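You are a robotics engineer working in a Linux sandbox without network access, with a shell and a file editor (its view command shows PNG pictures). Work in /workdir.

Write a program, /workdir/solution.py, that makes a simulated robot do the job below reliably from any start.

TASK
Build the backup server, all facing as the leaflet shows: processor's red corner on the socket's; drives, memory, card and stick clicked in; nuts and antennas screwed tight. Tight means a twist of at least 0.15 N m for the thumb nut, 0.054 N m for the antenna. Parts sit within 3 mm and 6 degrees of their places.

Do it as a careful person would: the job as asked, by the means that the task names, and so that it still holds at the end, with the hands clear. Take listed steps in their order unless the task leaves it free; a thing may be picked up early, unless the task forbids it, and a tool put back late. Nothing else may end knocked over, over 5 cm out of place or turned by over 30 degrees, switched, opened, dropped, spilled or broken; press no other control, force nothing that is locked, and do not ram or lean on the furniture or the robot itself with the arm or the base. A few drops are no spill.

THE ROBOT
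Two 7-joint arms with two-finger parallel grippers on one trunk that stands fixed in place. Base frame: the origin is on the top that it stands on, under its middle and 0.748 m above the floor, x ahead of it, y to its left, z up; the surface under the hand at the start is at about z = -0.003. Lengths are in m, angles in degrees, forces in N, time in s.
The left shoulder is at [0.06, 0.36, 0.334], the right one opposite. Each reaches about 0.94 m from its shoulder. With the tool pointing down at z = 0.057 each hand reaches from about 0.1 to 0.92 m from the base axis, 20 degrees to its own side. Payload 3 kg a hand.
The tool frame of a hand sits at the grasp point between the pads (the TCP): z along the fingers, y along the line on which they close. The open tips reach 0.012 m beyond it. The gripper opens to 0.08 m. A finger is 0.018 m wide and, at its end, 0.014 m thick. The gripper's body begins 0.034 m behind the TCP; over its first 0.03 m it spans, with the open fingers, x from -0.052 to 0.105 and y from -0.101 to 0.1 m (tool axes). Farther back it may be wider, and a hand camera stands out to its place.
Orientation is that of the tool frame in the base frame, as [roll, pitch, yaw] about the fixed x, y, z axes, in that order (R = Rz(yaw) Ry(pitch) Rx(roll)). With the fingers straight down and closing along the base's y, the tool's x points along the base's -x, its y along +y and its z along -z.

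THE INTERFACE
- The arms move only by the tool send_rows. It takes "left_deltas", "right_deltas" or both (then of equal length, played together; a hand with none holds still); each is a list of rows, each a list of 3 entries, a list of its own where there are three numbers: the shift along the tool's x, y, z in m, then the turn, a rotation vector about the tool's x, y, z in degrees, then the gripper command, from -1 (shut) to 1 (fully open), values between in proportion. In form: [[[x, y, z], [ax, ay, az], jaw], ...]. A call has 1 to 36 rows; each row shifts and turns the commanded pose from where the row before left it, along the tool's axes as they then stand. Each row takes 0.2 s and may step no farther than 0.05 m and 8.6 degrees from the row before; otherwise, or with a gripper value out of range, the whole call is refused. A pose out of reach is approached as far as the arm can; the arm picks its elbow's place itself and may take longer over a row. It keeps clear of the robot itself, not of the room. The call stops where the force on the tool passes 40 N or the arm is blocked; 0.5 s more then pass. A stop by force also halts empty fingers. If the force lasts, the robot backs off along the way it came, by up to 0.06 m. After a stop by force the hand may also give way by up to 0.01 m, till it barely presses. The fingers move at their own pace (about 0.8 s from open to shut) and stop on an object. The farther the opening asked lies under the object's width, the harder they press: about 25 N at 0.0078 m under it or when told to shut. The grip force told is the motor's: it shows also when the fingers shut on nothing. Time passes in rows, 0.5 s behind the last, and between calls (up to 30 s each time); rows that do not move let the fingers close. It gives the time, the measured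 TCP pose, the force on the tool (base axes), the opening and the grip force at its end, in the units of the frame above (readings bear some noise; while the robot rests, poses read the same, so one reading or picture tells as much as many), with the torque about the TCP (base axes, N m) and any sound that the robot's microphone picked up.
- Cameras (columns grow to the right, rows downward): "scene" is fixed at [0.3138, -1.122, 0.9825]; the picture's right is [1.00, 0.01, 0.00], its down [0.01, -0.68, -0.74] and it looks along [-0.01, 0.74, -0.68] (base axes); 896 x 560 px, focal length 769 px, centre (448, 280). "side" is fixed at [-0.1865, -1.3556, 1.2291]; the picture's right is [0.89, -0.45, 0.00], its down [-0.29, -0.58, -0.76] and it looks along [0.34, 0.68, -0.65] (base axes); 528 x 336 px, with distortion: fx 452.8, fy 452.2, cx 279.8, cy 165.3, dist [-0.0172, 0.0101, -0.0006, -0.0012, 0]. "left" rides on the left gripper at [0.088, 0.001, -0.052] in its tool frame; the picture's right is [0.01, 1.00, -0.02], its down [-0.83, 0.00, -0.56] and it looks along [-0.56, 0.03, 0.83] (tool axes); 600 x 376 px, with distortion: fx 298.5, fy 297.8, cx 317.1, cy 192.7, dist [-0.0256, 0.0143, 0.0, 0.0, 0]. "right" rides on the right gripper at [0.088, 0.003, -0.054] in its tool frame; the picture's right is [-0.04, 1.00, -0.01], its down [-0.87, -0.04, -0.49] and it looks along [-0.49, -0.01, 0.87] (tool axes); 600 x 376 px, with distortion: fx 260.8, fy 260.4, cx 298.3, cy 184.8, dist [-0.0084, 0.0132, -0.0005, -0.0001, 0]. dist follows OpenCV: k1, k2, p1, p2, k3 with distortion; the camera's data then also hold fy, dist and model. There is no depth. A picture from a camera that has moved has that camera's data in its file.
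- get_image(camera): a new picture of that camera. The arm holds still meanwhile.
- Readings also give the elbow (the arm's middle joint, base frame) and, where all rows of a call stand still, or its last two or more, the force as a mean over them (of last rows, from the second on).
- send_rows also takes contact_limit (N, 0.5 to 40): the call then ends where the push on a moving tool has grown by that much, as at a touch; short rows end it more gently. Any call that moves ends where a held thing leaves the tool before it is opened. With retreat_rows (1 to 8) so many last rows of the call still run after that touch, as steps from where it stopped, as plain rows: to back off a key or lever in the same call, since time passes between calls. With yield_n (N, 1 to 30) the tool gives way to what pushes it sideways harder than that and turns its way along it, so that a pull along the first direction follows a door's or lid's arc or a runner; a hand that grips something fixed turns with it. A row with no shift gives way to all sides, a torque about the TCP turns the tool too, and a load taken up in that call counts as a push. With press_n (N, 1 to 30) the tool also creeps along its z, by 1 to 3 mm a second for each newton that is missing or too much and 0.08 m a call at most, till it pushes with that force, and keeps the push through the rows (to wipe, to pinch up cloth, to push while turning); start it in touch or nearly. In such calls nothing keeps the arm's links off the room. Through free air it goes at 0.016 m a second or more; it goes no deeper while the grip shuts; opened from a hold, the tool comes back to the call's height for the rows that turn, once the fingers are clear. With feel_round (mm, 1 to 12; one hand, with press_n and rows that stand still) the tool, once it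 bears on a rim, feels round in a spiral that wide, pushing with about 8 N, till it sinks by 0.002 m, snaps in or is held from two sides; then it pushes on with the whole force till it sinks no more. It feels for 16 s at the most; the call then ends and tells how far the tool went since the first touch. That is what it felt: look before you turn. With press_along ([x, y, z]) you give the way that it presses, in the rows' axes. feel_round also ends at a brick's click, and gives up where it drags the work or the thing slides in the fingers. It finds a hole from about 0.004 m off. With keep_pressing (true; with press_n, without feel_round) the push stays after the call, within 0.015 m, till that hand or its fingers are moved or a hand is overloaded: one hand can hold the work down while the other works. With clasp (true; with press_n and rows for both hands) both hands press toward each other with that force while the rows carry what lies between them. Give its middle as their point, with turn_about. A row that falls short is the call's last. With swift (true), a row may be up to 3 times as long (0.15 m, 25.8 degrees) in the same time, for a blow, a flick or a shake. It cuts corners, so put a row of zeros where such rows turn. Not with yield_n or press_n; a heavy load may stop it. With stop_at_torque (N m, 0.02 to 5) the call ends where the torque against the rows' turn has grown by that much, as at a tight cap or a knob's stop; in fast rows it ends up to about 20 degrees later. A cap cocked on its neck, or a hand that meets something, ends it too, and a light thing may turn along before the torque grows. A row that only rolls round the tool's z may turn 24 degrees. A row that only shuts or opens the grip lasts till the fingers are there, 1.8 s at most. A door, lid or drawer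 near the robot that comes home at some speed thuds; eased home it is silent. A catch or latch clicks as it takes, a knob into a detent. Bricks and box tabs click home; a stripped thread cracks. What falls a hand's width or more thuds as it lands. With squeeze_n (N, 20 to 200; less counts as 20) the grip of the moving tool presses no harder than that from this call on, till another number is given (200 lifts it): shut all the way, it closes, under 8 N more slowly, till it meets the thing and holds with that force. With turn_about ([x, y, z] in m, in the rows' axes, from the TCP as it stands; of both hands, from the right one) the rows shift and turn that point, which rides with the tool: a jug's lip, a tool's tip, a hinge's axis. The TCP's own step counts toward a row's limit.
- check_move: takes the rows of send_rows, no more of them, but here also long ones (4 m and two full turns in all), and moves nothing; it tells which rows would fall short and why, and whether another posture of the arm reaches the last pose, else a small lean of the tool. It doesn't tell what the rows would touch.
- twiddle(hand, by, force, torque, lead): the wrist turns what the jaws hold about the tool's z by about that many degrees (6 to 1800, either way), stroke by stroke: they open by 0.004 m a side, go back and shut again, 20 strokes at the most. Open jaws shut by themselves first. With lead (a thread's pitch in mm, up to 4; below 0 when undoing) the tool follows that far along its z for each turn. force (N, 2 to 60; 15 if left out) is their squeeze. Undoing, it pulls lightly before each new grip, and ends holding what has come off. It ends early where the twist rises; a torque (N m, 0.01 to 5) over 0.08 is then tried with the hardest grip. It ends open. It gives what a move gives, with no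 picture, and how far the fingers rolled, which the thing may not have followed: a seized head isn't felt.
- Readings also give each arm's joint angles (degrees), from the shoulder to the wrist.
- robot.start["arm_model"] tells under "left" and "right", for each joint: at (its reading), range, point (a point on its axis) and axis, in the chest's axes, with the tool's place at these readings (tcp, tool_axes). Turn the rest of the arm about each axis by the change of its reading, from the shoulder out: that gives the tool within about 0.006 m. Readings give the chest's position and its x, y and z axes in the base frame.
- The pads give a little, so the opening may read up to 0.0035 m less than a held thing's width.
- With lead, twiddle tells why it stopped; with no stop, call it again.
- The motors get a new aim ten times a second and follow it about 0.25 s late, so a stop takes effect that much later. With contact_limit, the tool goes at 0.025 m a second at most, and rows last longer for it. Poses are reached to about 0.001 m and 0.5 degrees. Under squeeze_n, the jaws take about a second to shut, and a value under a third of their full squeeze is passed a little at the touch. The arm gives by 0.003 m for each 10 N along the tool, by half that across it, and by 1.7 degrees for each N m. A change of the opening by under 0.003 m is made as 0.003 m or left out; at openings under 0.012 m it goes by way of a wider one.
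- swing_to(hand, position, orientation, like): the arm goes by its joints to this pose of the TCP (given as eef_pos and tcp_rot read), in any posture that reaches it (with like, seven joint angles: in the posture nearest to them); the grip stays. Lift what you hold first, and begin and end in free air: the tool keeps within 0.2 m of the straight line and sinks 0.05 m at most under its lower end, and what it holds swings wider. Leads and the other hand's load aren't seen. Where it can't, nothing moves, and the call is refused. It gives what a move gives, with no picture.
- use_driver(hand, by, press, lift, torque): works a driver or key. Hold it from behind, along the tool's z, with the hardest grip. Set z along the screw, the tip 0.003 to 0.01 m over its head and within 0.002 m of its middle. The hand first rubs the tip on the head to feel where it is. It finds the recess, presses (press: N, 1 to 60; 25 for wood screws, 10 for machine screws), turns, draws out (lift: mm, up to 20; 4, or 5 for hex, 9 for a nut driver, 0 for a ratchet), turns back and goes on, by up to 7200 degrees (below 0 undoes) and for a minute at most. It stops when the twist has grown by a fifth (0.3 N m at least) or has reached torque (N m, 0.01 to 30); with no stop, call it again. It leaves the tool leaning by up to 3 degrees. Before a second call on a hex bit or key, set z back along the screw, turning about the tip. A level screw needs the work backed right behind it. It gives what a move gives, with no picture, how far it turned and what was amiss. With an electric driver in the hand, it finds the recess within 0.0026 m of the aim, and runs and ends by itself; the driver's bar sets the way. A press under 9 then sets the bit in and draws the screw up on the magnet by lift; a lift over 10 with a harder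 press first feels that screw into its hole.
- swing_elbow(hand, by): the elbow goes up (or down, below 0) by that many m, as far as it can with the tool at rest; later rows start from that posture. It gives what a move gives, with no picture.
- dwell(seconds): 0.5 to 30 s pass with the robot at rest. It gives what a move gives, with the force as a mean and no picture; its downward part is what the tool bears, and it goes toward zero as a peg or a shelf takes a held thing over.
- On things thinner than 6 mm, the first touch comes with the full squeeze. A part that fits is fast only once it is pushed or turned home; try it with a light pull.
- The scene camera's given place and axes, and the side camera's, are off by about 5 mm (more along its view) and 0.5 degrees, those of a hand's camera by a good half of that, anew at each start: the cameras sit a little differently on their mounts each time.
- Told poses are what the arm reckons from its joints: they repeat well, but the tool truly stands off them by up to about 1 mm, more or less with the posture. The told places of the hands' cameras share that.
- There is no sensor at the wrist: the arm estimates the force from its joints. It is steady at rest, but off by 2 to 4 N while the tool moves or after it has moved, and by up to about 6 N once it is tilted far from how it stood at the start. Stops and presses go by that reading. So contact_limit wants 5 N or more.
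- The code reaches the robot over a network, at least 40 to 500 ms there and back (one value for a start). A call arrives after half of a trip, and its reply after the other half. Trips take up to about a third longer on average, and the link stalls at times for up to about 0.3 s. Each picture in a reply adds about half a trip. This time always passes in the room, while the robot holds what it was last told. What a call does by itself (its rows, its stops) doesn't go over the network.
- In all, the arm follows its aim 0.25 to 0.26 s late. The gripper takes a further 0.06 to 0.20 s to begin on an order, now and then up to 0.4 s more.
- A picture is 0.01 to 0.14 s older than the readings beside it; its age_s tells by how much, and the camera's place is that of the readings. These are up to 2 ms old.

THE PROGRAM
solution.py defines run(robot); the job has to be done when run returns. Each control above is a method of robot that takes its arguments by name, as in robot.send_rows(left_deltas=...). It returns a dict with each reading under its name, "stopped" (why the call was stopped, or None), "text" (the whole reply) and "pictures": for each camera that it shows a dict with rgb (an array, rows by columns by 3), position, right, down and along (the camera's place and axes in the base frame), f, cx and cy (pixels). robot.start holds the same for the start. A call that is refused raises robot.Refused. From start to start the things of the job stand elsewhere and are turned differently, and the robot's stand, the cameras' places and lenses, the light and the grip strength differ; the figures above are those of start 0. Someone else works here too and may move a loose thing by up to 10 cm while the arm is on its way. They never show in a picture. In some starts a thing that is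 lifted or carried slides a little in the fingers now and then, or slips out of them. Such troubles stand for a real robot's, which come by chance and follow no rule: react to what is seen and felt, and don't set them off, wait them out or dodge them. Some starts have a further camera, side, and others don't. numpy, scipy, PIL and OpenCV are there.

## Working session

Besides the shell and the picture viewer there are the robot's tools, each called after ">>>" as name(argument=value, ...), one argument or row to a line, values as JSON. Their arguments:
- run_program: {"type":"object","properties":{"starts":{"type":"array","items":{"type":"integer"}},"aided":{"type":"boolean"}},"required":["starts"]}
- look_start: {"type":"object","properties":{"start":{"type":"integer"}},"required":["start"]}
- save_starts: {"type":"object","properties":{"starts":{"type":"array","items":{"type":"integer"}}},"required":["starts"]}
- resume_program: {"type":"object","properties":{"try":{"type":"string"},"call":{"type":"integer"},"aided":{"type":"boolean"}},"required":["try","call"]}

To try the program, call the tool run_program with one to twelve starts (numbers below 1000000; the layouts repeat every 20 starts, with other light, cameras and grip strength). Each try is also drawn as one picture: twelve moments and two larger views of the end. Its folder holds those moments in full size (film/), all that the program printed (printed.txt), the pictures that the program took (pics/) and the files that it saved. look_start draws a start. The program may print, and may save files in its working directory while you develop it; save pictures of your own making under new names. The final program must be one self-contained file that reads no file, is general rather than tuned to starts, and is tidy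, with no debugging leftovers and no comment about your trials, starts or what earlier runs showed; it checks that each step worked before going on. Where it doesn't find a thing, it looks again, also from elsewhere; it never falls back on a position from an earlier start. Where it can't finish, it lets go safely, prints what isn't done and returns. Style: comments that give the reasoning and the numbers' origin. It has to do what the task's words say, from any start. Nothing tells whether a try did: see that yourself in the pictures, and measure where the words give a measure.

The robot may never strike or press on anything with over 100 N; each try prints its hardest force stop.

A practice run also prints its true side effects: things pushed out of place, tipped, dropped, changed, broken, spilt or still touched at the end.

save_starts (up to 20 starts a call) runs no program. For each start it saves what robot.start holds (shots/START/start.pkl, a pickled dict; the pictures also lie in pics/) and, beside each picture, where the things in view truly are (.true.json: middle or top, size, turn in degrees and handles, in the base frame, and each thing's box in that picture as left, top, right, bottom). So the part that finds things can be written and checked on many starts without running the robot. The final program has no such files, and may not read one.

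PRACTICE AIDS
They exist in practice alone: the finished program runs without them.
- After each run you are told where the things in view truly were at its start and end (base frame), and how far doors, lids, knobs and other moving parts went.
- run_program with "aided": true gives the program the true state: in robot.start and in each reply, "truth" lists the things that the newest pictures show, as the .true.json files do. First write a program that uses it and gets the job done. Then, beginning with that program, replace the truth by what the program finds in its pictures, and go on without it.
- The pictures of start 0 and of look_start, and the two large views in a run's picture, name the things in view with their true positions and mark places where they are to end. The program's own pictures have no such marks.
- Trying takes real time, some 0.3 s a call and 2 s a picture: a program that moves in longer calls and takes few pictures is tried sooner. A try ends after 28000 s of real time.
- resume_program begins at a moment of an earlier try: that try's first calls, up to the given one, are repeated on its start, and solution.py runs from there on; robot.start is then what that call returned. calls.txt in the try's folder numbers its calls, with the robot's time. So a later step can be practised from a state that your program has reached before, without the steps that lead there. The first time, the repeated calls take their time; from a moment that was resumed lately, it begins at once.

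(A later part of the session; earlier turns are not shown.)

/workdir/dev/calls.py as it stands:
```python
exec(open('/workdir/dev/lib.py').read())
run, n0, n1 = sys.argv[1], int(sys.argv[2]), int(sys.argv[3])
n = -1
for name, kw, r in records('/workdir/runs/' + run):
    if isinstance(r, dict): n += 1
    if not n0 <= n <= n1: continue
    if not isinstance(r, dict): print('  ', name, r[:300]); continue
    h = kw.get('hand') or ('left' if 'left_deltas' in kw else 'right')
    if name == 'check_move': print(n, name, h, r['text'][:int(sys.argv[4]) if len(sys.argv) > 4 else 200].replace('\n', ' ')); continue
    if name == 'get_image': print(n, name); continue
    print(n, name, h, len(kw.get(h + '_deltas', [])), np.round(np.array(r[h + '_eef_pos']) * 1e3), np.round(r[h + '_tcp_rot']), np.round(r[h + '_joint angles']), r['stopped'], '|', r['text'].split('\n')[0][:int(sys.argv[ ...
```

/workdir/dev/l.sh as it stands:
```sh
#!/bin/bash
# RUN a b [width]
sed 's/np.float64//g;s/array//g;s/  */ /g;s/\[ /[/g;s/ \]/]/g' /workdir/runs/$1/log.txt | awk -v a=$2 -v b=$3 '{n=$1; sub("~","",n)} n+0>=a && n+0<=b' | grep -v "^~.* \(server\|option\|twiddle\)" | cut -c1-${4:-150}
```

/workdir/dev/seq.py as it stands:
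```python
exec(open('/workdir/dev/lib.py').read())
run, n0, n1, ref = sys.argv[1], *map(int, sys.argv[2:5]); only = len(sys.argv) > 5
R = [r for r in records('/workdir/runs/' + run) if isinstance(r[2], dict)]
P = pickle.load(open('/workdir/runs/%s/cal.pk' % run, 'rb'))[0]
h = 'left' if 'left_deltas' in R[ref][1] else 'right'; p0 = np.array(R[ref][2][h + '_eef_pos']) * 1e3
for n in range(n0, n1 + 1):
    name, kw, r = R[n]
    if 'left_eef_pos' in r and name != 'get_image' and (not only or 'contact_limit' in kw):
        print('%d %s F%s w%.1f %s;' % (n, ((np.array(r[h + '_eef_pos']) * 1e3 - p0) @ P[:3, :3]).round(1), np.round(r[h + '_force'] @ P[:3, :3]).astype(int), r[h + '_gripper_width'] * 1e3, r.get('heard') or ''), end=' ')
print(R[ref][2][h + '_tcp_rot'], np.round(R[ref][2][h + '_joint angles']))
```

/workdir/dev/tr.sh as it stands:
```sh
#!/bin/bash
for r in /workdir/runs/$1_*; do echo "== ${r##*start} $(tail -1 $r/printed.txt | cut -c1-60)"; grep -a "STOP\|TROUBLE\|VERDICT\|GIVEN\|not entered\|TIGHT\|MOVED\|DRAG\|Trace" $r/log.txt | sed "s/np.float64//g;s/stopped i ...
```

>>> run_program(
  starts=[246,286,291,284,280,281,283,287,290,292],
  aided=true,
)

```text
start 246: the program ran to its end; ended at 2129 s after 1008 calls; force stops 1, the hardest at 130 N; side effects: none; picture: runs/050_start246/film.png
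truly, at the start (base frame, m): backup server middle [0.297, 0.071, 0.04], turned 152.0 degrees; coin cell middle [0.235, 0.314, 0.017], turned -14.0 degrees; processor middle [0.31, 0.268, 0.018], turned -11.0 degrees; heat sink middle [0.391, 0.401, 0.021], turned -95.0 degrees; cooling fan middle [0.483, 0.393, 0.012], turned -95.0 degrees; hard drive middle [0.22, -0.206, 0.058], turned -2.0 degrees; hard drive middle [0.254, -0.209, 0.058], turned -5.0 degrees; hard drive middle [0.288, -0.21, 0.058], turned -6.0 degrees; hard drive middle [0.378, -0.204, 0.058], turned -6.0 degrees; memory module middle [0.259, 0.419, 0.023], turned 85.0 degrees; memory module middle [0.291, 0.418, 0.023], turned 87.0 degrees; network card middle [0.194, -0.332, 0.031], turned 175.0 degrees; boot stick middle [0.25, -0.336, 0.033], turned 82.0 degrees; thumb nut middle [0.35, 0.224, 0.015], turned -136.0 degrees; antenna middle [0.431, -0.235, 0.058], turned -85.0 degrees; thumb nut middle [0.44, 0.226, 0.015], turned 21.0 degrees
truly, at the end (base frame, m): backup server middle [0.298, 0.075, 0.04], turned 152.0 degrees; coin cell middle [0.333, 0.114, 0.03], turned 152.0 degrees; processor middle [0.39, 0.067, 0.024], turned 152.0 degrees; heat sink middle [0.39, 0.067, 0.042], turned -28.0 degrees; cooling fan middle [0.39, 0.068, 0.062], turned -28.0 degrees; hard drive middle [0.193, 0.136, 0.071], turned 152.0 degrees; hard drive middle [0.218, 0.122, 0.071], turned 152.0 degrees; hard drive middle [0.269, 0.095, 0.071], turned 152.0 degrees; hard drive middle [0.244, 0.108, 0.071], turned 152.0 degrees; memory module middle [0.346, -0.014, 0.036], turned -28.0 degrees; memory module middle [0.361, 0.013, 0.036], turned -28.0 degrees; network card middle [0.288, 0.034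, 0.045], turned 151.0 degrees; boot stick middle [0.261, 0.171, 0.047], turned -28.0 degrees; thumb nut middle [0.357, 0.084, 0.076], turned -3.0 degrees; antenna middle [0.16, 0.07, 0.08], turned 86.0 degrees; thumb nut middle [0.422, 0.049, 0.076], turned 113.0 degrees
coin cell: the hand fell short
boot stick: the hand fell short
boot stick: the hand fell short
boot stick: the hand fell short
The server is built.

start 286: the program ran to its end; ended at 2049 s after 1046 calls; force stops 0; side effects: none; picture: runs/050_start286/film.png
truly, at the start (base frame, m): backup server middle [0.297, 0.071, 0.04], turned 152.0 degrees; coin cell middle [0.235, 0.314, 0.017], turned -14.0 degrees; processor middle [0.31, 0.268, 0.018], turned -11.0 degrees; heat sink middle [0.391, 0.401, 0.021], turned -95.0 degrees; cooling fan middle [0.483, 0.393, 0.012], turned -95.0 degrees; hard drive middle [0.22, -0.206, 0.058], turned -2.0 degrees; hard drive middle [0.254, -0.209, 0.058], turned -5.0 degrees; hard drive middle [0.288, -0.21, 0.058], turned -6.0 degrees; hard drive middle [0.378, -0.204, 0.058], turned -6.0 degrees; memory module middle [0.259, 0.419, 0.023], turned 85.0 degrees; memory module middle [0.291, 0.418, 0.023], turned 87.0 degrees; network card middle [0.194, -0.332, 0.031], turned 175.0 degrees; boot stick middle [0.25, -0.336, 0.033], turned 82.0 degrees; thumb nut middle [0.35, 0.224, 0.015], turned -136.0 degrees; antenna middle [0.431, -0.235, 0.058], turned -85.0 degrees; thumb nut middle [0.44, 0.226, 0.015], turned 21.0 degrees
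truly, at the end (base frame, m): backup server middle [0.296, 0.073, 0.04], turned 153.0 degrees; coin cell middle [0.331, 0.113, 0.03], turned 151.0 degrees; processor middle [0.389, 0.067, 0.024], turned 153.0 degrees; heat sink middle [0.39, 0.067, 0.042], turned -27.0 degrees; cooling fan middle [0.39, 0.067, 0.062], turned -27.0 degrees; hard drive middle [0.191, 0.131, 0.071], turned 153.0 degrees; hard drive middle [0.216, 0.118, 0.071], turned 153.0 degrees; hard drive middle [0.267, 0.092, 0.071], turned 153.0 degrees; hard drive middle [0.242, 0.105, 0.071], turned 153.0 degrees; memory module middle [0.347, -0.015, 0.036], turned -27.0 degrees; memory module middle [0.361, 0.012, 0.037], turned -27.0 degrees; network card middle [0.288, 0.031, 0.045], turned 152.0 degrees; boot stick middle [0.258, 0.168, 0.046], turned -26.0 degrees; thumb nut middle [0.356, 0.084, 0.077], turned -134.0 degrees; antenna middle [0.159, 0.064, 0.08], turned 85.0 degrees; thumb nut middle [0.422, 0.05, 0.076], turned 156.0 degrees
thumb nut: stopped in row 28 (left hand): the held thing left the tool; the commanded pose is now the measured one
boot stick: the hand fell short
The server is built.

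start 291: the program ran to its end; ended at 2355 s after 1126 calls; force stops 0; side effects: none; picture: runs/050_start291/film.png
truly, at the start (base frame, m): backup server middle [0.279, -0.097, 0.033], turned -26.0 degrees; coin cell middle [0.158, 0.16, 0.012], turned 11.0 degrees; processor middle [0.221, 0.136, 0.014], turned -163.0 degrees; heat sink middle [0.262, 0.269, 0.016], turned -80.0 degrees; cooling fan middle [0.345, 0.283, 0.008], turned -80.0 degrees; hard drive middle [0.203, -0.362, 0.049], turned 3.0 degrees; hard drive middle [0.244, -0.362, 0.049], turned 7.0 degrees; hard drive middle [0.317, -0.35, 0.049], turned 6.0 degrees; hard drive middle [0.384, -0.341, 0.049], turned 10.0 degrees; memory module middle [0.119, 0.245, 0.018], turned 88.0 degrees; memory module middle [0.198, 0.261, 0.018], turned 103.0 degrees; network card middle [0.24, -0.476, 0.025], turned -174.0 degrees; thumb nut middle [0.28, 0.148, 0.01], turned -75.0 degrees; antenna middle [0.418, -0.359, 0.049], turned 155.0 degrees; thumb nut middle [0.291, 0.109, 0.01], turned 148.0 degrees; antenna middle [0.443, -0.431, 0.049], turned -174.0 degrees
truly, at the end (base frame, m): backup server middle [0.279, -0.095, 0.033], turned -27.0 degrees; coin cell middle [0.247, -0.132, 0.024], turned -27.0 degrees; processor middle [0.194, -0.09, 0.019], turned -27.0 degrees; heat sink middle [0.194, -0.091, 0.035], turned -27.0 degrees; cooling fan middle [0.195, -0.091, 0.053], turned 153.0 degrees; hard drive middle [0.305, -0.113, 0.062], turned -27.0 degrees; hard drive middle [0.329, -0.125, 0.062], turned -27.0 degrees; hard drive middle [0.352, -0.137, 0.062], turned -27.0 degrees; hard drive middle [0.375, -0.149, 0.062], turned -27.0 degrees; memory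 module middle [0.233, -0.015, 0.03], turned 153.0 degrees; memory module middle [0.22, -0.04, 0.03], turned 153.0 degrees; network card middle [0.287, -0.058, 0.037], turned -27.0 degrees; boot stick middle [0.314, -0.183, 0.039], turned -27.0 degrees; thumb nut middle [0.224, -0.105, 0.066], turned 171.0 degrees; antenna middle [0.338, -0.054, 0.07], turned 1.0 degrees; thumb nut middle [0.164, -0.075, 0.066], turned -133.0 degrees
antenna: the fingers did not close on it
The server is built.

start 284: the program ran to its end; ended at 1598 s after 935 calls; force stops 0; side effects: none; picture: runs/050_start284/film.png
truly, at the start (base frame, m): backup server middle [0.305, -0.003, 0.037], turned -120.0 degrees; coin cell middle [0.234, 0.271, 0.016], turned -179.0 degrees; processor middle [0.295, 0.237, 0.018], turned 8.0 degrees; heat sink middle [0.353, 0.362, 0.02], turned -89.0 degrees; cooling fan middle [0.437, 0.364, 0.013], turned -89.0 degrees; hard drive middle [0.243, -0.258, 0.054], turned 0.0 degrees; hard drive middle [0.289, -0.258, 0.054], turned 0.0 degrees; hard drive middle [0.319, -0.263, 0.054], turned -3.0 degrees; hard drive middle [0.361, -0.263, 0.054], turned 14.0 degrees; memory module middle [0.243, 0.353, 0.022], turned 85.0 degrees; memory module middle [0.302, 0.366, 0.022], turned 98.0 degrees; network card middle [0.247, -0.374, 0.029], turned -180.0 degrees; boot stick middle [0.32, -0.383, 0.031], turned 80.0 degrees; thumb nut middle [0.342, 0.243, 0.015], turned 17.0 degrees; antenna middle [0.448, -0.286, 0.054], turned -17.0 degrees; thumb nut middle [0.451, 0.231, 0.015], turned -147.0 degrees
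truly, at the end (base frame, m): backup server middle [0.305, -0.004, 0.037], turned -120.0 degrees; coin cell middle [0.27, 0.028, 0.029], turned 60.0 degrees; processor middle [0.315, 0.079, 0.024], turned -120.0 degrees; heat sink middle [0.315, 0.079, 0.039], turned -120.0 degrees; cooling fan middle [0.315, 0.079, 0.058], turned -121.0 degrees; hard drive middle [0.286, -0.03, 0.066], turned -120.0 degrees; hard drive middle [0.272, -0.052, 0.066], turned -120.0 degrees; hard drive middle [0.259, -0.075, 0.066], turned -121.0 degrees; hard drive middle [0.246, -0.097, 0.066], turned -120.0 degrees; memory module middle [0.387, 0.037, 0.034], turned 60.0 degrees; memory module middle [0.363, 0.051, 0.034], turned 60.0 degrees; network card middle [0.342, -0.015, 0.042], turned -121.0 degrees; boot stick middle [0.216, -0.034, 0.044], turned 60.0 degrees; thumb nut middle [0.298, 0.05, 0.071], turned -175.0 degrees; antenna middle [0.342, -0.065, 0.074], turned -151.0 degrees; thumb nut middle [0.332, 0.108, 0.071], turned -120.0 degrees
The server is built.

start 280: the program ran to its end; ended at 1592 s after 910 calls; force stops 0; side effects: none; picture: runs/050_start280/film.png
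truly, at the start (base frame, m): backup server middle [0.343, -0.105, 0.038], turned -2.0 degrees; coin cell middle [0.216, 0.164, 0.015], turned -2.0 degrees; processor middle [0.28, 0.126, 0.017], turned -172.0 degrees; heat sink middle [0.328, 0.266, 0.019], turned -84.0 degrees; cooling fan middle [0.42, 0.276, 0.011], turned -84.0 degrees; hard drive middle [0.265, -0.365, 0.056], turned -174.0 degrees; hard drive middle [0.315, -0.359, 0.056], turned -174.0 degrees; hard drive middle [0.366, -0.354, 0.056], turned -174.0 degrees; hard drive middle [0.417, -0.348, 0.056], turned -174.0 degrees; memory module middle [0.196, 0.256, 0.021], turned 96.0 degrees; memory module middle [0.246, 0.262, 0.021], turned 96.0 degrees; network card middle [0.282, -0.491, 0.029], turned -174.0 degrees; boot stick middle [0.362, -0.488, 0.031], turned -95.0 degrees; thumb nut middle [0.405, 0.116, 0.013], turned 134.0 degrees; antenna middle [0.494, -0.35, 0.056], turned -174.0 degrees; thumb nut middle [0.471, 0.162, 0.013], turned 70.0 degrees
truly, at the end (base frame, m): backup server middle [0.343, -0.106, 0.038], turned -1.0 degrees; coin cell middle [0.329, -0.157, 0.029], turned -1.0 degrees; processor middle [0.257, -0.14, 0.023], turned -2.0 degrees; heat sink middle [0.257, -0.141, 0.04], turned -1.0 degrees; cooling fan middle [0.257, -0.141, 0.06], turned 179.0 degrees; hard drive middle [0.378, -0.111, 0.069], turned -1.0 degrees; hard drive middle [0.406, -0.112, 0.069], turned -1.0 degrees; hard drive middle [0.435, -0.112, 0.069], turned -2.0 degrees; hard drive middle [0.463, -0.113, 0.069], turned -2.0 degrees; memory module middle [0.26, -0.049, 0.035], turned -2.0 degrees; memory module middle [0.259, -0.079, 0.035], turned -1.0 degrees; network card middle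 [0.333, -0.065, 0.043], turned -2.0 degrees; boot stick middle [0.419, -0.175, 0.045], turned 179.0 degrees; thumb nut middle [0.294, -0.141, 0.075], turned -28.0 degrees; antenna middle [0.381, -0.037, 0.079], turned 164.0 degrees; thumb nut middle [0.221, -0.139, 0.075], turned 93.0 degrees
The server is built.

start 281: the program ran to its end; ended at 1707 s after 870 calls; force stops 0; side effects: none; picture: runs/050_start281/film.png
truly, at the start (base frame, m): backup server middle [0.399, -0.067, 0.041], turned 92.0 degrees; processor middle [0.296, 0.174, 0.019], turned 174.0 degrees; heat sink middle [0.367, 0.308, 0.022], turned -94.0 degrees; cooling fan middle [0.459, 0.302, 0.013], turned -94.0 degrees; hard drive middle [0.229, -0.301, 0.059], turned 1.0 degrees; hard drive middle [0.281, -0.301, 0.059], turned 1.0 degrees; hard drive middle [0.354, -0.3, 0.059], turned 175.0 degrees; hard drive middle [0.4, -0.277, 0.059], turned 6.0 degrees; memory module middle [0.222, 0.318, 0.024], turned 85.0 degrees; memory module middle [0.278, 0.335, 0.024], turned 86.0 degrees; network card middle [0.234, -0.43, 0.032], turned -179.0 degrees; boot stick middle [0.321, -0.436, 0.034], turned 101.0 degrees; thumb nut middle [0.436, 0.178, 0.016], turned 83.0 degrees; antenna middle [0.456, -0.333, 0.059], turned 55.0 degrees; thumb nut middle [0.429, 0.135, 0.016], turned 164.0 degrees; antenna middle [0.462, -0.402, 0.059], turned -179.0 degrees
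truly, at the end (base frame, m): backup server middle [0.399, -0.067, 0.041], turned 92.0 degrees; processor middle [0.44, -0.151, 0.026], turned 92.0 degrees; heat sink middle [0.44, -0.152, 0.043], turned -88.0 degrees; cooling fan middle [0.44, -0.151, 0.063], turned -88.0 degrees; hard drive middle [0.402, -0.032, 0.072], turned 92.0 degrees; hard drive middle [0.401, -0.003, 0.072], turned 92.0 degrees; hard drive middle [0.4, 0.026, 0.072], turned 92.0 degrees; hard drive middle [0.399, 0.054, 0.072], turned 92.0 degrees; memory module middle [0.347, -0.155, 0.038], turned -88.0 degrees; memory module middle [0.378, -0.154, 0.037], turned -88.0 degrees; network card middle [0.358, -0.08, 0.046], turned 92.0 degrees; boot stick middle [0.464, 0.014, 0.048], turned -89.0 degrees; thumb nut middle [0.441, -0.188, 0.078], turned -103.0 degrees; antenna middle [0.328, -0.033, 0.082], turned -86.0 degrees; thumb nut middle [0.438, -0.114, 0.078], turned 155.0 degrees; antenna middle [0.325, 0.05, 0.082], turned 50.0 degrees
The server is built.

start 283: the program ran to its end; ended at 1718 s after 1001 calls; force stops 1, the hardest at 40 N; side effects: none; picture: runs/050_start283/film.png
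truly, at the start (base frame, m): backup server middle [0.297, -0.071, 0.03], turned -26.0 degrees; coin cell middle [0.222, 0.245, 0.009], turned 176.0 degrees; processor middle [0.299, 0.206, 0.01], turned 173.0 degrees; heat sink middle [0.357, 0.335, 0.012], turned -89.0 degrees; cooling fan middle [0.444, 0.336, 0.005], turned -89.0 degrees; hard drive middle [0.241, -0.289, 0.047], turned 0.0 degrees; hard drive middle [0.289, -0.289, 0.047], turned 0.0 degrees; hard drive middle [0.337, -0.289, 0.047], turned 0.0 degrees; hard drive middle [0.385, -0.289, 0.047], turned 0.0 degrees; memory module middle [0.246, 0.323, 0.014], turned 90.0 degrees; memory module middle [0.292, 0.349, 0.014], turned 95.0 degrees; network card middle [0.244, -0.409, 0.022], turned -180.0 degrees; boot stick middle [0.322, -0.41, 0.024], turned -112.0 degrees; thumb nut middle [0.441, 0.151, -0.001], turned 116.0 degrees; antenna middle [0.458, -0.298, 0.047], turned -68.0 degrees; thumb nut middle [0.375, 0.189, 0.007], turned 172.0 degrees
truly, at the end (base frame, m): backup server middle [0.296, -0.069, 0.03], turned -27.0 degrees; processor middle [0.209, -0.063, 0.016], turned -27.0 degrees; heat sink middle [0.209, -0.063, 0.032], turned -27.0 degrees; cooling fan middle [0.208, -0.064, 0.051], turned -28.0 degrees; hard drive middle [0.323, -0.087, 0.06], turned -27.0 degrees; hard drive middle [0.347, -0.1, 0.06], turned -27.0 degrees; hard drive middle [0.371, -0.112, 0.06], turned -27.0 degrees; hard drive middle [0.395, -0.124, 0.06], turned -27.0 degrees; memory module middle [0.249, 0.014, 0.027], turned -28.0 degrees; memory module middle [0.235, -0.012, 0.027], turned -27.0 degrees; network card middle [0.304, -0.03, 0.035], turned -28.0 degrees; boot stick middle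 [0.332, -0.159, 0.036], turned 153.0 degrees; thumb nut middle [0.178, -0.047, 0.064], turned -62.0 degrees; antenna middle [0.357, -0.027, 0.068], turned -164.0 degrees; thumb nut middle [0.24, -0.079, 0.065], turned -14.0 degrees; antenna middle [0.425, -0.062, 0.068], turned 110.0 degrees
The server is built.

start 287: the program ran to its end; ended at 1971 s after 974 calls; force stops 0; side effects: none; picture: runs/050_start287/film.png
truly, at the start (base frame, m): backup server middle [0.31, 0.006, 0.037], turned -99.0 degrees; coin cell middle [0.274, 0.273, 0.013], turned -4.0 degrees; processor middle [0.334, 0.233, 0.015], turned 14.0 degrees; heat sink middle [0.405, 0.369, 0.017], turned -93.0 degrees; cooling fan middle [0.499, 0.365, 0.009], turned -93.0 degrees; hard drive middle [0.24, -0.247, 0.055], turned -4.0 degrees; hard drive middle [0.27, -0.271, 0.055], turned 8.0 degrees; hard drive middle [0.344, -0.255, 0.055], turned -4.0 degrees; hard drive middle [0.375, -0.252, 0.055], turned 3.0 degrees; memory module middle [0.283, 0.381, 0.019], turned 95.0 degrees; memory module middle [0.342, 0.371, 0.019], turned 87.0 degrees; network card middle [0.234, -0.378, 0.028], turned 176.0 degrees; boot stick middle [0.322, -0.387, 0.03], turned 99.0 degrees; thumb nut middle [0.463, 0.231, 0.011], turned 105.0 degrees; antenna middle [0.465, -0.248, 0.055], turned -49.0 degrees; thumb nut middle [0.436, 0.211, 0.011], turned 104.0 degrees
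truly, at the end (base frame, m): backup server middle [0.31, 0.005, 0.037], turned -99.0 degrees; coin cell middle [0.26, 0.025, 0.027], turned -99.0 degrees; processor middle [0.286, 0.096, 0.021], turned -99.0 degrees; heat sink middle [0.286, 0.095, 0.039], turned -98.0 degrees; cooling fan middle [0.286, 0.097, 0.06], turned -99.0 degrees; hard drive middle [0.287, -0.116, 0.069], turned -99.0 degrees; hard drive middle [0.3, -0.03, 0.069], turned -99.0 degrees; hard drive middle [0.296, -0.059, 0.07], turned -99.0 degrees; hard drive middle [0.291, -0.087, 0.069], turned -99.0 degrees; memory module middle [0.379, 0.082, 0.034], turned 81.0 degrees; memory module middle [0.348, 0.087, 0.033], turned -99.0 degrees; network card middle [0.353, 0.01, 0.042], turned -98.0 degrees; boot stick middle [0.23, -0.063, 0.044], turned 81.0 degrees; thumb nut middle [0.291, 0.133, 0.074], turned -140.0 degrees; antenna middle [0.374, -0.043, 0.078], turned -36.0 degrees; thumb nut middle [0.28, 0.059, 0.074], turned 90.0 degrees
memory module: stopped in row 20 (left hand): the held thing left the tool; the commanded pose is now the measured one
The server is built.

start 290: the program ran to its end; ended at 1551 s after 898 calls; force stops 0; side effects: none; picture: runs/050_start290/film.png
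truly, at the start (base frame, m): backup server middle [0.291, -0.074, 0.041], turned -31.0 degrees; coin cell middle [0.276, 0.212, 0.017], turned 174.0 degrees; processor middle [0.329, 0.177, 0.019], turned 162.0 degrees; heat sink middle [0.407, 0.311, 0.021], turned -94.0 degrees; cooling fan middle [0.501, 0.306, 0.013], turned -94.0 degrees; hard drive middle [0.213, -0.31, 0.059], turned 0.0 degrees; hard drive middle [0.285, -0.302, 0.059], turned -4.0 degrees; hard drive middle [0.316, -0.301, 0.059], turned -4.0 degrees; hard drive middle [0.389, -0.309, 0.059], turned -4.0 degrees; memory module middle [0.285, 0.324, 0.023], turned 80.0 degrees; memory module middle [0.333, 0.31, 0.023], turned 82.0 degrees; network card middle [0.228, -0.429, 0.032], turned 176.0 degrees; boot stick middle [0.278, -0.445, 0.034], turned -100.0 degrees; thumb nut middle [0.411, 0.149, 0.015], turned 119.0 degrees; antenna middle [0.445, -0.336, 0.059], turned -77.0 degrees; thumb nut middle [0.511, 0.155, 0.015], turned 83.0 degrees
truly, at the end (base frame, m): backup server middle [0.291, -0.074, 0.041], turned -31.0 degrees; coin cell middle [0.253, -0.111, 0.031], turned 149.0 degrees; processor middle [0.198, -0.061, 0.025], turned -31.0 degrees; heat sink middle [0.197, -0.062, 0.043], turned -31.0 degrees; cooling fan middle [0.196, -0.061, 0.063], turned -31.0 degrees; hard drive middle [0.319, -0.096, 0.073], turned -31.0 degrees; hard drive middle [0.344, -0.111, 0.073], turned -31.0 degrees; hard drive middle [0.369, -0.126, 0.073], turned -31.0 degrees; hard drive middle [0.394, -0.141, 0.073], turned -31.0 degrees; memory module middle [0.246, 0.019, 0.037], turned -31.0 degrees; memory module middle [0.23, -0.007, 0.037], turned -31.0 degrees; network card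 middle [0.303, -0.032, 0.046], turned -32.0 degrees; boot stick middle [0.323, -0.174, 0.048], turned -32.0 degrees; thumb nut middle [0.229, -0.08, 0.079], turned 24.0 degrees; antenna middle [0.36, -0.032, 0.082], turned 90.0 degrees; thumb nut middle [0.165, -0.041, 0.077], turned 90.0 degrees
The server is built.

start 292: the program ran to its end; ended at 1689 s after 887 calls; force stops 0; side effects: none; picture: runs/050_start292/film.png
truly, at the start (base frame, m): backup server middle [0.325, 0.099, 0.041], turned 18.0 degrees; coin cell middle [0.248, 0.42, 0.018], turned -9.0 degrees; processor middle [0.313, 0.35, 0.02], turned 179.0 degrees; heat sink middle [0.404, 0.478, 0.022], turned -98.0 degrees; cooling fan middle [0.496, 0.465, 0.014], turned -98.0 degrees; hard drive middle [0.215, -0.127, 0.06], turned -6.0 degrees; hard drive middle [0.266, -0.133, 0.06], turned -6.0 degrees; hard drive middle [0.317, -0.138, 0.06], turned -6.0 degrees; hard drive middle [0.344, -0.149, 0.06], turned 0.0 degrees; memory module middle [0.252, 0.505, 0.024], turned 77.0 degrees; memory module middle [0.31, 0.5, 0.024], turned 93.0 degrees; network card middle [0.203, -0.255, 0.033], turned 174.0 degrees; boot stick middle [0.259, -0.27, 0.035], turned -88.0 degrees; thumb nut middle [0.379, 0.304, 0.016], turned 99.0 degrees; antenna middle [0.426, -0.171, 0.06], turned 165.0 degrees; thumb nut middle [0.485, 0.3, 0.016], turned -20.0 degrees
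truly, at the end (base frame, m): backup server middle [0.323, 0.101, 0.041], turned 18.0 degrees; coin cell middle [0.327, 0.048, 0.032], turned -162.0 degrees; processor middle [0.253, 0.039, 0.026], turned 18.0 degrees; heat sink middle [0.253, 0.039, 0.043], turned -162.0 degrees; cooling fan middle [0.252, 0.038, 0.064], turned -163.0 degrees; hard drive middle [0.358, 0.108, 0.073], turned 18.0 degrees; hard drive middle [0.385, 0.117, 0.073], turned 18.0 degrees; hard drive middle [0.413, 0.125, 0.073], turned 18.0 degrees; hard drive middle [0.44, 0.134, 0.073], turned 18.0 degrees; memory module middle [0.225, 0.128, 0.038], turned 18.0 degrees; memory module middle [0.234, 0.098, 0.038], turned 18.0 degrees; network card middle [0.3, 0.137, 0.046], turned 18.0 degrees; boot stick middle [0.419, 0.06, 0.048], turned -163.0 degrees; thumb nut middle [0.288, 0.051, 0.079], turned -148.0 degrees; antenna middle [0.337, 0.179, 0.082], turned -10.0 degrees; thumb nut middle [0.217, 0.028, 0.078], turned -108.0 degrees
The server is built.
```

```bash
cd /workdir; grep -h VERDICT runs/050_*/log.txt | cut -c1-150; bash dev/tr.sh 050 | head -40; grep -H "^[0-9]* *untwist\|NO SWING\|NO UNTWIST\|TIGHT WAY" runs/050_*/log.txt | sed 's/  */ /g;s/runs.050_start//' | cut -c1-170
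```

```text
1005 VERDICT [('antenna', 0, 'missing')]
907 VERDICT [('antenna', 1, 'missing')]
865 VERDICT good
998 VERDICT [('antenna', 1, 'missing')]
932 VERDICT [('antenna', 1, 'missing')]
1043 VERDICT [('antenna', 0, 'missing')]
971 VERDICT [('antenna', 1, 'missing'), ('hard drive', 1, [0.7, 0.4, 2.5], 0, 0)]
895 VERDICT [('antenna', 1, 'missing')]
1123 VERDICT [('antenna', 1, 'missing')]
884 VERDICT [('antenna', 1, 'missing')]
== 246 The server is built.
345 TROUBLE the hand fell short
790 TROUBLE the hand fell short
806 TROUBLE the hand fell short
822 TROUBLE the hand fell short
872 STOP 2 (left hand): passed its limit at 130 N None [259. 166. 73.]
== 280 The server is built.
337 MOVED cooling fan [-42.8 68.9 0.3] y15 t0
== 281 The server is built.
== 283 The server is built.
128 STOP 6 (right hand): passed its limit at 40 N None [208. -66. 27.]
== 284 The server is built.
312 MOVED heat sink [-32.2 31.7 -1.1] y0 t0
== 286 The server is built.
219 not entered [ 0.4 -0.6 0.5] [ 0.5 -0.2 0.5] [ 0.3 -0.4 0.6] [0.5 0.4 0.8] [-0. 0.4 -1.1] y0 t1
473 STOP 28 (left hand): the held thing left the tool; None [350. 223. 46.]
870 TROUBLE the hand fell short
== 287 The server is built.
199 STOP 20 (left hand): the held thing left the tool; thud [377. 220. 182.]
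894 STOP None pop [297. -58. 113.]
971 VERDICT [ ('hard drive', 1, [0.7, 0.4, 2.5], 0, 0)]
== 290 The server is built.
== 291 The server is built.
703 TROUBLE the fingers did not close on it
== 292 The server is built.
307 MOVED heat sink [-62.1 33.3 2.8] y4 t0
246/log.txt:145 untwist 60 120 1 [-58. -29. -1. 146. -1. 63. 2.] [-31. -26. 20. 149. -3. 89. -19.]
246/log.txt:184 untwist 110 190 0 [ 24. 27. 39. 126. -49. 68. -20.] [-28. -21. 16. 134. -2. 91. -17.]
246/log.txt:298 untwist 60 190 0 [ 39. 68. 51. 77. -27. 63. -100.] [ 56. 40. 29. 60. 4. 74. -112.]
246/log.txt:347 NO UNTWIST True [234. 313. 67.]
246/log.txt:424 untwist 110 190 0 [ 35. -15. 7. 142. 2. 53. 13.] [ 25. -22. 0. 138. 0. 64. -31.]
246/log.txt:793 NO UNTWIST True [ 253. -336. 144.]
246/log.txt:809 NO UNTWIST True [ 252. -336. 143.]
246/log.txt:825 NO UNTWIST True [ 252. -336. 143.]
280/log.txt:215 NO UNTWIST False [258. -80. 99.]
280/log.txt:257 untwist 60 190 0 [-58. -29. -1. 146. -1. 63. 2.] [ 34. -33. 22. 143. -4. 87. -40.]
281/log.txt:213 NO UNTWIST False [ 376. -154. 102.]
281/log.txt:253 untwist 60 50 0 [ 17. 3. 34. 157. -113. 41. -25.] [-32. -42. 79. 157. -51. -3. -74.]
281/log.txt:276 NO SWING [-68. -35. 131. 95. 24. 77. -21.]
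281/log.txt:276 NO SWING [-68. -35. 131. 95. 24. 77. -21.]
281/log.txt:276 untwist 0 50 0 [-72. -52. 138. 97. 35. 63. -26.] [-68. -35. 131. 95. 24. 77. -21.]
281/log.txt:690 NO UNTWIST False [326. 49. 357.]
283/log.txt:215 NO UNTWIST False [235. -14. 287.]
283/log.txt:749 untwist 60 120 1 [ -12. 0. 61. 147. -0. 32. -128.] [ 61. -4. -13. 130. -1. 54. -128.]
283/log.txt:825 untwist 60 120 -1 [ 0. 4. 39. 143. -5. 34. -127.] [-15. -33. 16. 157. -17. 64. -64.]
284/log.txt:227 untwist 60 120 1 [-58. -29. -1. 147. -1. 62. 2.] [-13. -37. -24. 163. 28. 83. 50.]
284/log.txt:395 untwist 60 50 1 [-35. 0. 83. 160. 0. 19. -73.] [ 52. -8. -4. 147. -0. 41. -72.]
286/log.txt:137 untwist 60 50 0 [ -1. 26. 52. 128. -33. 39. 3.] [ 54. 16. -1. 115. 0. 49. -20.]
286/log.txt:183 NO UNTWIST False [347. -16. 102.]
286/log.txt:369 untwist 60 50 0 [ -15. 24. 64. 140. -14. 54. -145.] [ 52. 7. -1. 125. 11. 72. -161.]
286/log.txt:461 untwist 110 190 -1 [ 36. -15. 6. 142. 2. 53. 12.] [ 25. -22. -0. 138. 0. 64. -36.]
286/log.txt:498 untwist 110 120 0 [ 19. 3. -14. 120. 4. 98. 4.] [ 23. -17. 2. 144. 1. 53. -34.]
286/log.txt:873 NO UNTWIST True [ 253. -335. 144.]
287/log.txt:909 untwist 60 190 0 [ 23. -16. 31. 162. 22. 29. -127.] [ 21. -28. -2. 142. -1. 66. -163.]
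290/log.txt:219 NO UNTWIST False [230. -8. 287.]
290/log.txt:236 untwist 60 50 0 [ 2. 11. -50. 166. 47. 66. -1.] [-26. -25. -25. 161. 27. 84. 35.]
290/log.txt:268 untwist 110 190 0 [-58. -29. -1. 146. -0. 63. 2.] [ 22. -22. 22. 136. -16. 83. -51.]
290/log.txt:663 untwist 60 190 0 [ -2. -4. 50. 148. 6. 35. -137.] [ 46. -9. 1. 125. -0. 64. -133.]
290/log.txt:727 untwist 110 50 -1 [ 10. 1. 28. 143. -1. 36. -132.] [-23. -10. 3. 146. -3. 69. -7.]
290/log.txt:779 untwist 60 120 0 [ 32. 58. 55. 88. -35. 61. -88.] [ 60. 39. 22. 60. 0. 79. -104.]
291/log.txt:217 NO UNTWIST False [219. -44. 94.]
291/log.txt:261 untwist 60 190 0 [-58. -29. -1. 146. -1. 63. 2.] [ 54. -33. 11. 144. -1. 93. -16.]
291/log.txt:336 untwist 60 120 1 [-58. -29. -1. 146. -0. 62. 2.] [ 15. -27. 6. 152. -12. 63. -54.]
291/log.txt:361 NO UNTWIST False [195. -94. 107.]
291/log.txt:928 NO UNTWIST False [403. -87. 163.]
292/log.txt:121 untwist 60 190 1 [ 40. 74. 51. 62. -44. 67. -96.] [ 55. 42. 22. 63. -7. 57. -110.]
292/log.txt:144 untwist 60 120 0 [-57. -29. -1. 146. -1. 63. 2.] [-44. -28. 18. 152. -12. 78. -38.]
292/log.txt:231 NO UNTWIST True [ 202. -255. 74.]
292/log.txt:264 NO UNTWIST False [302. 134. 217.]
292/log.txt:382 NO UNTWIST False [254. 38. 117.]
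```

```bash
cd /workdir && bash dev/l.sh 050_start246 823 890 190 | grep -v " option" | head -30; python3 dev/calls.py 050_start246 858 878 100 | sed 's/  */ /g;s/| time.*//;s/the commanded pose.*//' | cut -c1-200; python3 dev/seq.py 050_start246 864 880 872; echo; bash dev/l.sh 050_start287 868 900 190
```

```text
825 == boot stick [250. -337. 32.] 1774s
825 NO UNTWIST True [252. -336. 143.]
849 located 2 [0.2 0.4 0. -0. 0. -3.9] 0.58 0.27 0 [0.6 -1.4 0.8] y2 t0 
852 pre 0.63 [0.6 -1.4 0.8] y2 t0
~854 width 17.5 17.5 39.6 [0.9 3.3 0.3]
~858 held 0.71 0.74 [-0.6 0.1 0. 1.3 0.4 0.] [-0.1 0.2 0.7] y0 t1
~860 held 0.7 0.71 [-0.5 0.5 -0.3 0.9 0.4 -0.] [0. 0.8 1.] y0 t1
~862 entered 1 [0.5 0.4 -3.1]
872 STOP stopped in row 2 (left hand): the force on the tool passed its limit at 130 N (the readings are from after the None [259. 166. 73.]
~872 pushed 10 ((2.5), 16) ((1.3), 17) ((-0.8), -19) [3.3 -3.5] [0.9 0.1 -0.8 0.4 -0.4 -0.2] snap lean 10
875 == hard drive [287. -209. 57.] 1881s
~877 untwist 0 50 0 [-5. -29. 62. 174. 69. 37. 55.] [20. -34. 20. 166. 24. 62. 85.]
885 located 2 [-0.5 -0.1 -0.1 0. 0. -0.2] 0.66 0.27 0 [1. -0.5 1.] y0 t0 [0.33, 0.0]
~888 pre 0.64 [1. -0.5 1.] y0 t0
~890 width 71.8 71.5 40.2 [0.4 0.8 1.4]
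858 get_image
859 send_rows left 12 [259. 166. 102.] [-180. -10. -118.] [ -5. -19. 61. 173. 69. 28. 54.] None 
860 get_image
861 send_rows left 2 [259. 167. 102.] [-180. -10. -117.] [ -5. -19. 61. 173. 69. 28. 54.] None 
862 send_rows left 14 [259. 167. 82.] [-180. -10. -117.] [ -8. -8. 64. 172. 69. 17. 51.] None 
863 send_rows left 6 [259. 167. 79.] [ 180. -10. -117.] [ -9. -6. 64. 172. 68. 16. 51.] stopped in row 4 (left hand): the force on the tool changed by as much as was asked; 
864 send_rows left 2 [259. 167. 79.] [-180. -10. -117.] [ -9. -6. 64. 172. 68. 16. 51.] None 
865 send_rows left 2 [259. 167. 79.] [-180. -10. -117.] [ -9. -6. 64. 172. 68. 16. 51.] None 
866 send_rows left 2 [259. 167. 79.] [-180. -10. -117.] [ -9. -6. 64. 172. 68. 16. 51.] None 
867 send_rows left 2 [259. 167. 78.] [-180. -10. -117.] [ -9. -6. 64. 172. 68. 16. 51.] None 
868 send_rows left 2 [259. 166. 77.] [ 180. -10. -117.] [ -9. -5. 64. 172. 68. 15. 51.] None 
869 send_rows left 2 [259. 166. 77.] [ 180. -10. -117.] [ -9. -5. 64. 172. 68. 15. 51.] None 
870 send_rows left 2 [259. 166. 76.] [ 180. -10. -117.] [ -9. -5. 64. 172. 68. 14. 51.] None 
871 send_rows left 2 [259. 167. 75.] [ 180. -10. -117.] [-10. -4. 64. 172. 68. 13. 51.] None 
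872 send_rows left 2 [259. 166. 73.] [-180. -10. -118.] [-10. -2. 64. 172. 68. 12. 50.] stopped in row 2 (left hand): the force on the tool passed its limit at 130 N (the readings are from after the s
873 send_rows left 2 [259. 167. 72.] [-180. -10. -117.] [-10. -2. 64. 172. 68. 12. 50.] None 
874 send_rows left 1 [259. 167. 72.] [-180. -10. -118.] [-10. -2. 64. 172. 68. 12. 50.] None 
875 send_rows left 8 [259. 168. 119.] [-180. -10. -118.] [ -5. -29. 62. 174. 69. 37. 55.] None 
876 send_rows left 6 [259. 168. 219.] [ 165. -8. -115.] [ -8. -45. 48. 163. 42. 74. 70.] None 
877 swing_to left 0 [259. 168. 218.] [ 166. -8. -115.] [ 20. -34. 20. 166. 24. 62. 85.] None 
878 check_move left every row is in reach
864 [ 0.7 -0.1  5.9] F[-1 -3  4] w17.5 ; 865 [ 0.5 -0.2  5.9] F[ 3 -1  8] w17.5 ; 866 [ 0.6 -0.1  5.9] F[ 2 -2 13] w17.5 ; 867 [0.7 0.  5.6] F[ 3 -2 16] w17.5 ; 868 [0.4 0.1 4.5] F[ 2 -2 17] w17.5 ; 869 [0.4 0.1 4.5] F[ 2 -2 17] w17.5 ; 870 [0.5 0.1 3.3] F[ 3 -2 16] w17.5 ; 871 [ 0.6 -0.   2.1] F[ 3 -2 17] w17.5 snap; 872 [0. 0. 0.] F[ -5   2 -19] w18.2 ; 873 [ 0.9  0.  -0.7] F[  0   4 -16] w17.9 ; 874 [ 0.7 -0.5 -0.9] F[ 1  0 -2] w23.9 ; 875 [ 1.3 -0.8 46.4] F[ 2 -2 -2] w23.9 ; 876 [  0.7  -1.2 145.9] F[ 1  0 -2] w23.9 ; 877 [  1.1  -0.9 145.7] F[ 1  0 -1] w23.9 ; [-179.6, -9.8, -117.5] [-10.  -2.  64. 172.  68.  12.  50.]

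~873 untwist 0 190 2 [-58. -29. -1. 146. -1. 62. 2.] [20. -43. -0. 153. 2. 75. -157.]
~879 located 2 [-0.3 0.2 -0.2 0. 0. 0.5] 0.7 0.27 0 [0.1 0.5 0.5] y-1 t0 [0.34, 0.0]
~882 pre 0.64 [0.1 0.5 0.5] y-1 t0
~884 width 72.9 73.0 30.2 [-1.6 -0.9 -0.2]
~887 held 0.7 0.7 [-0.2 -0.1 1.1 0.5 -0. 0.1] [-0.8 0.1 0.9] y0 t0
~889 held 0.67 0.67 [-0.1 -0.1 0.7 0.5 -0. -0.] [-0.2 -0. 0.2] y0 t0
~891 entered 1 [0. 0. -4.4]
894 STOP None pop [297. -58. 113.]
896 pushed 4 ((1.8), 4) ((1.8), 4) ((1.7), 8) [-3. -1.3] [-0.3 0.5 1.7 0.3 -0.2 -0.2] snappop lean 5
```

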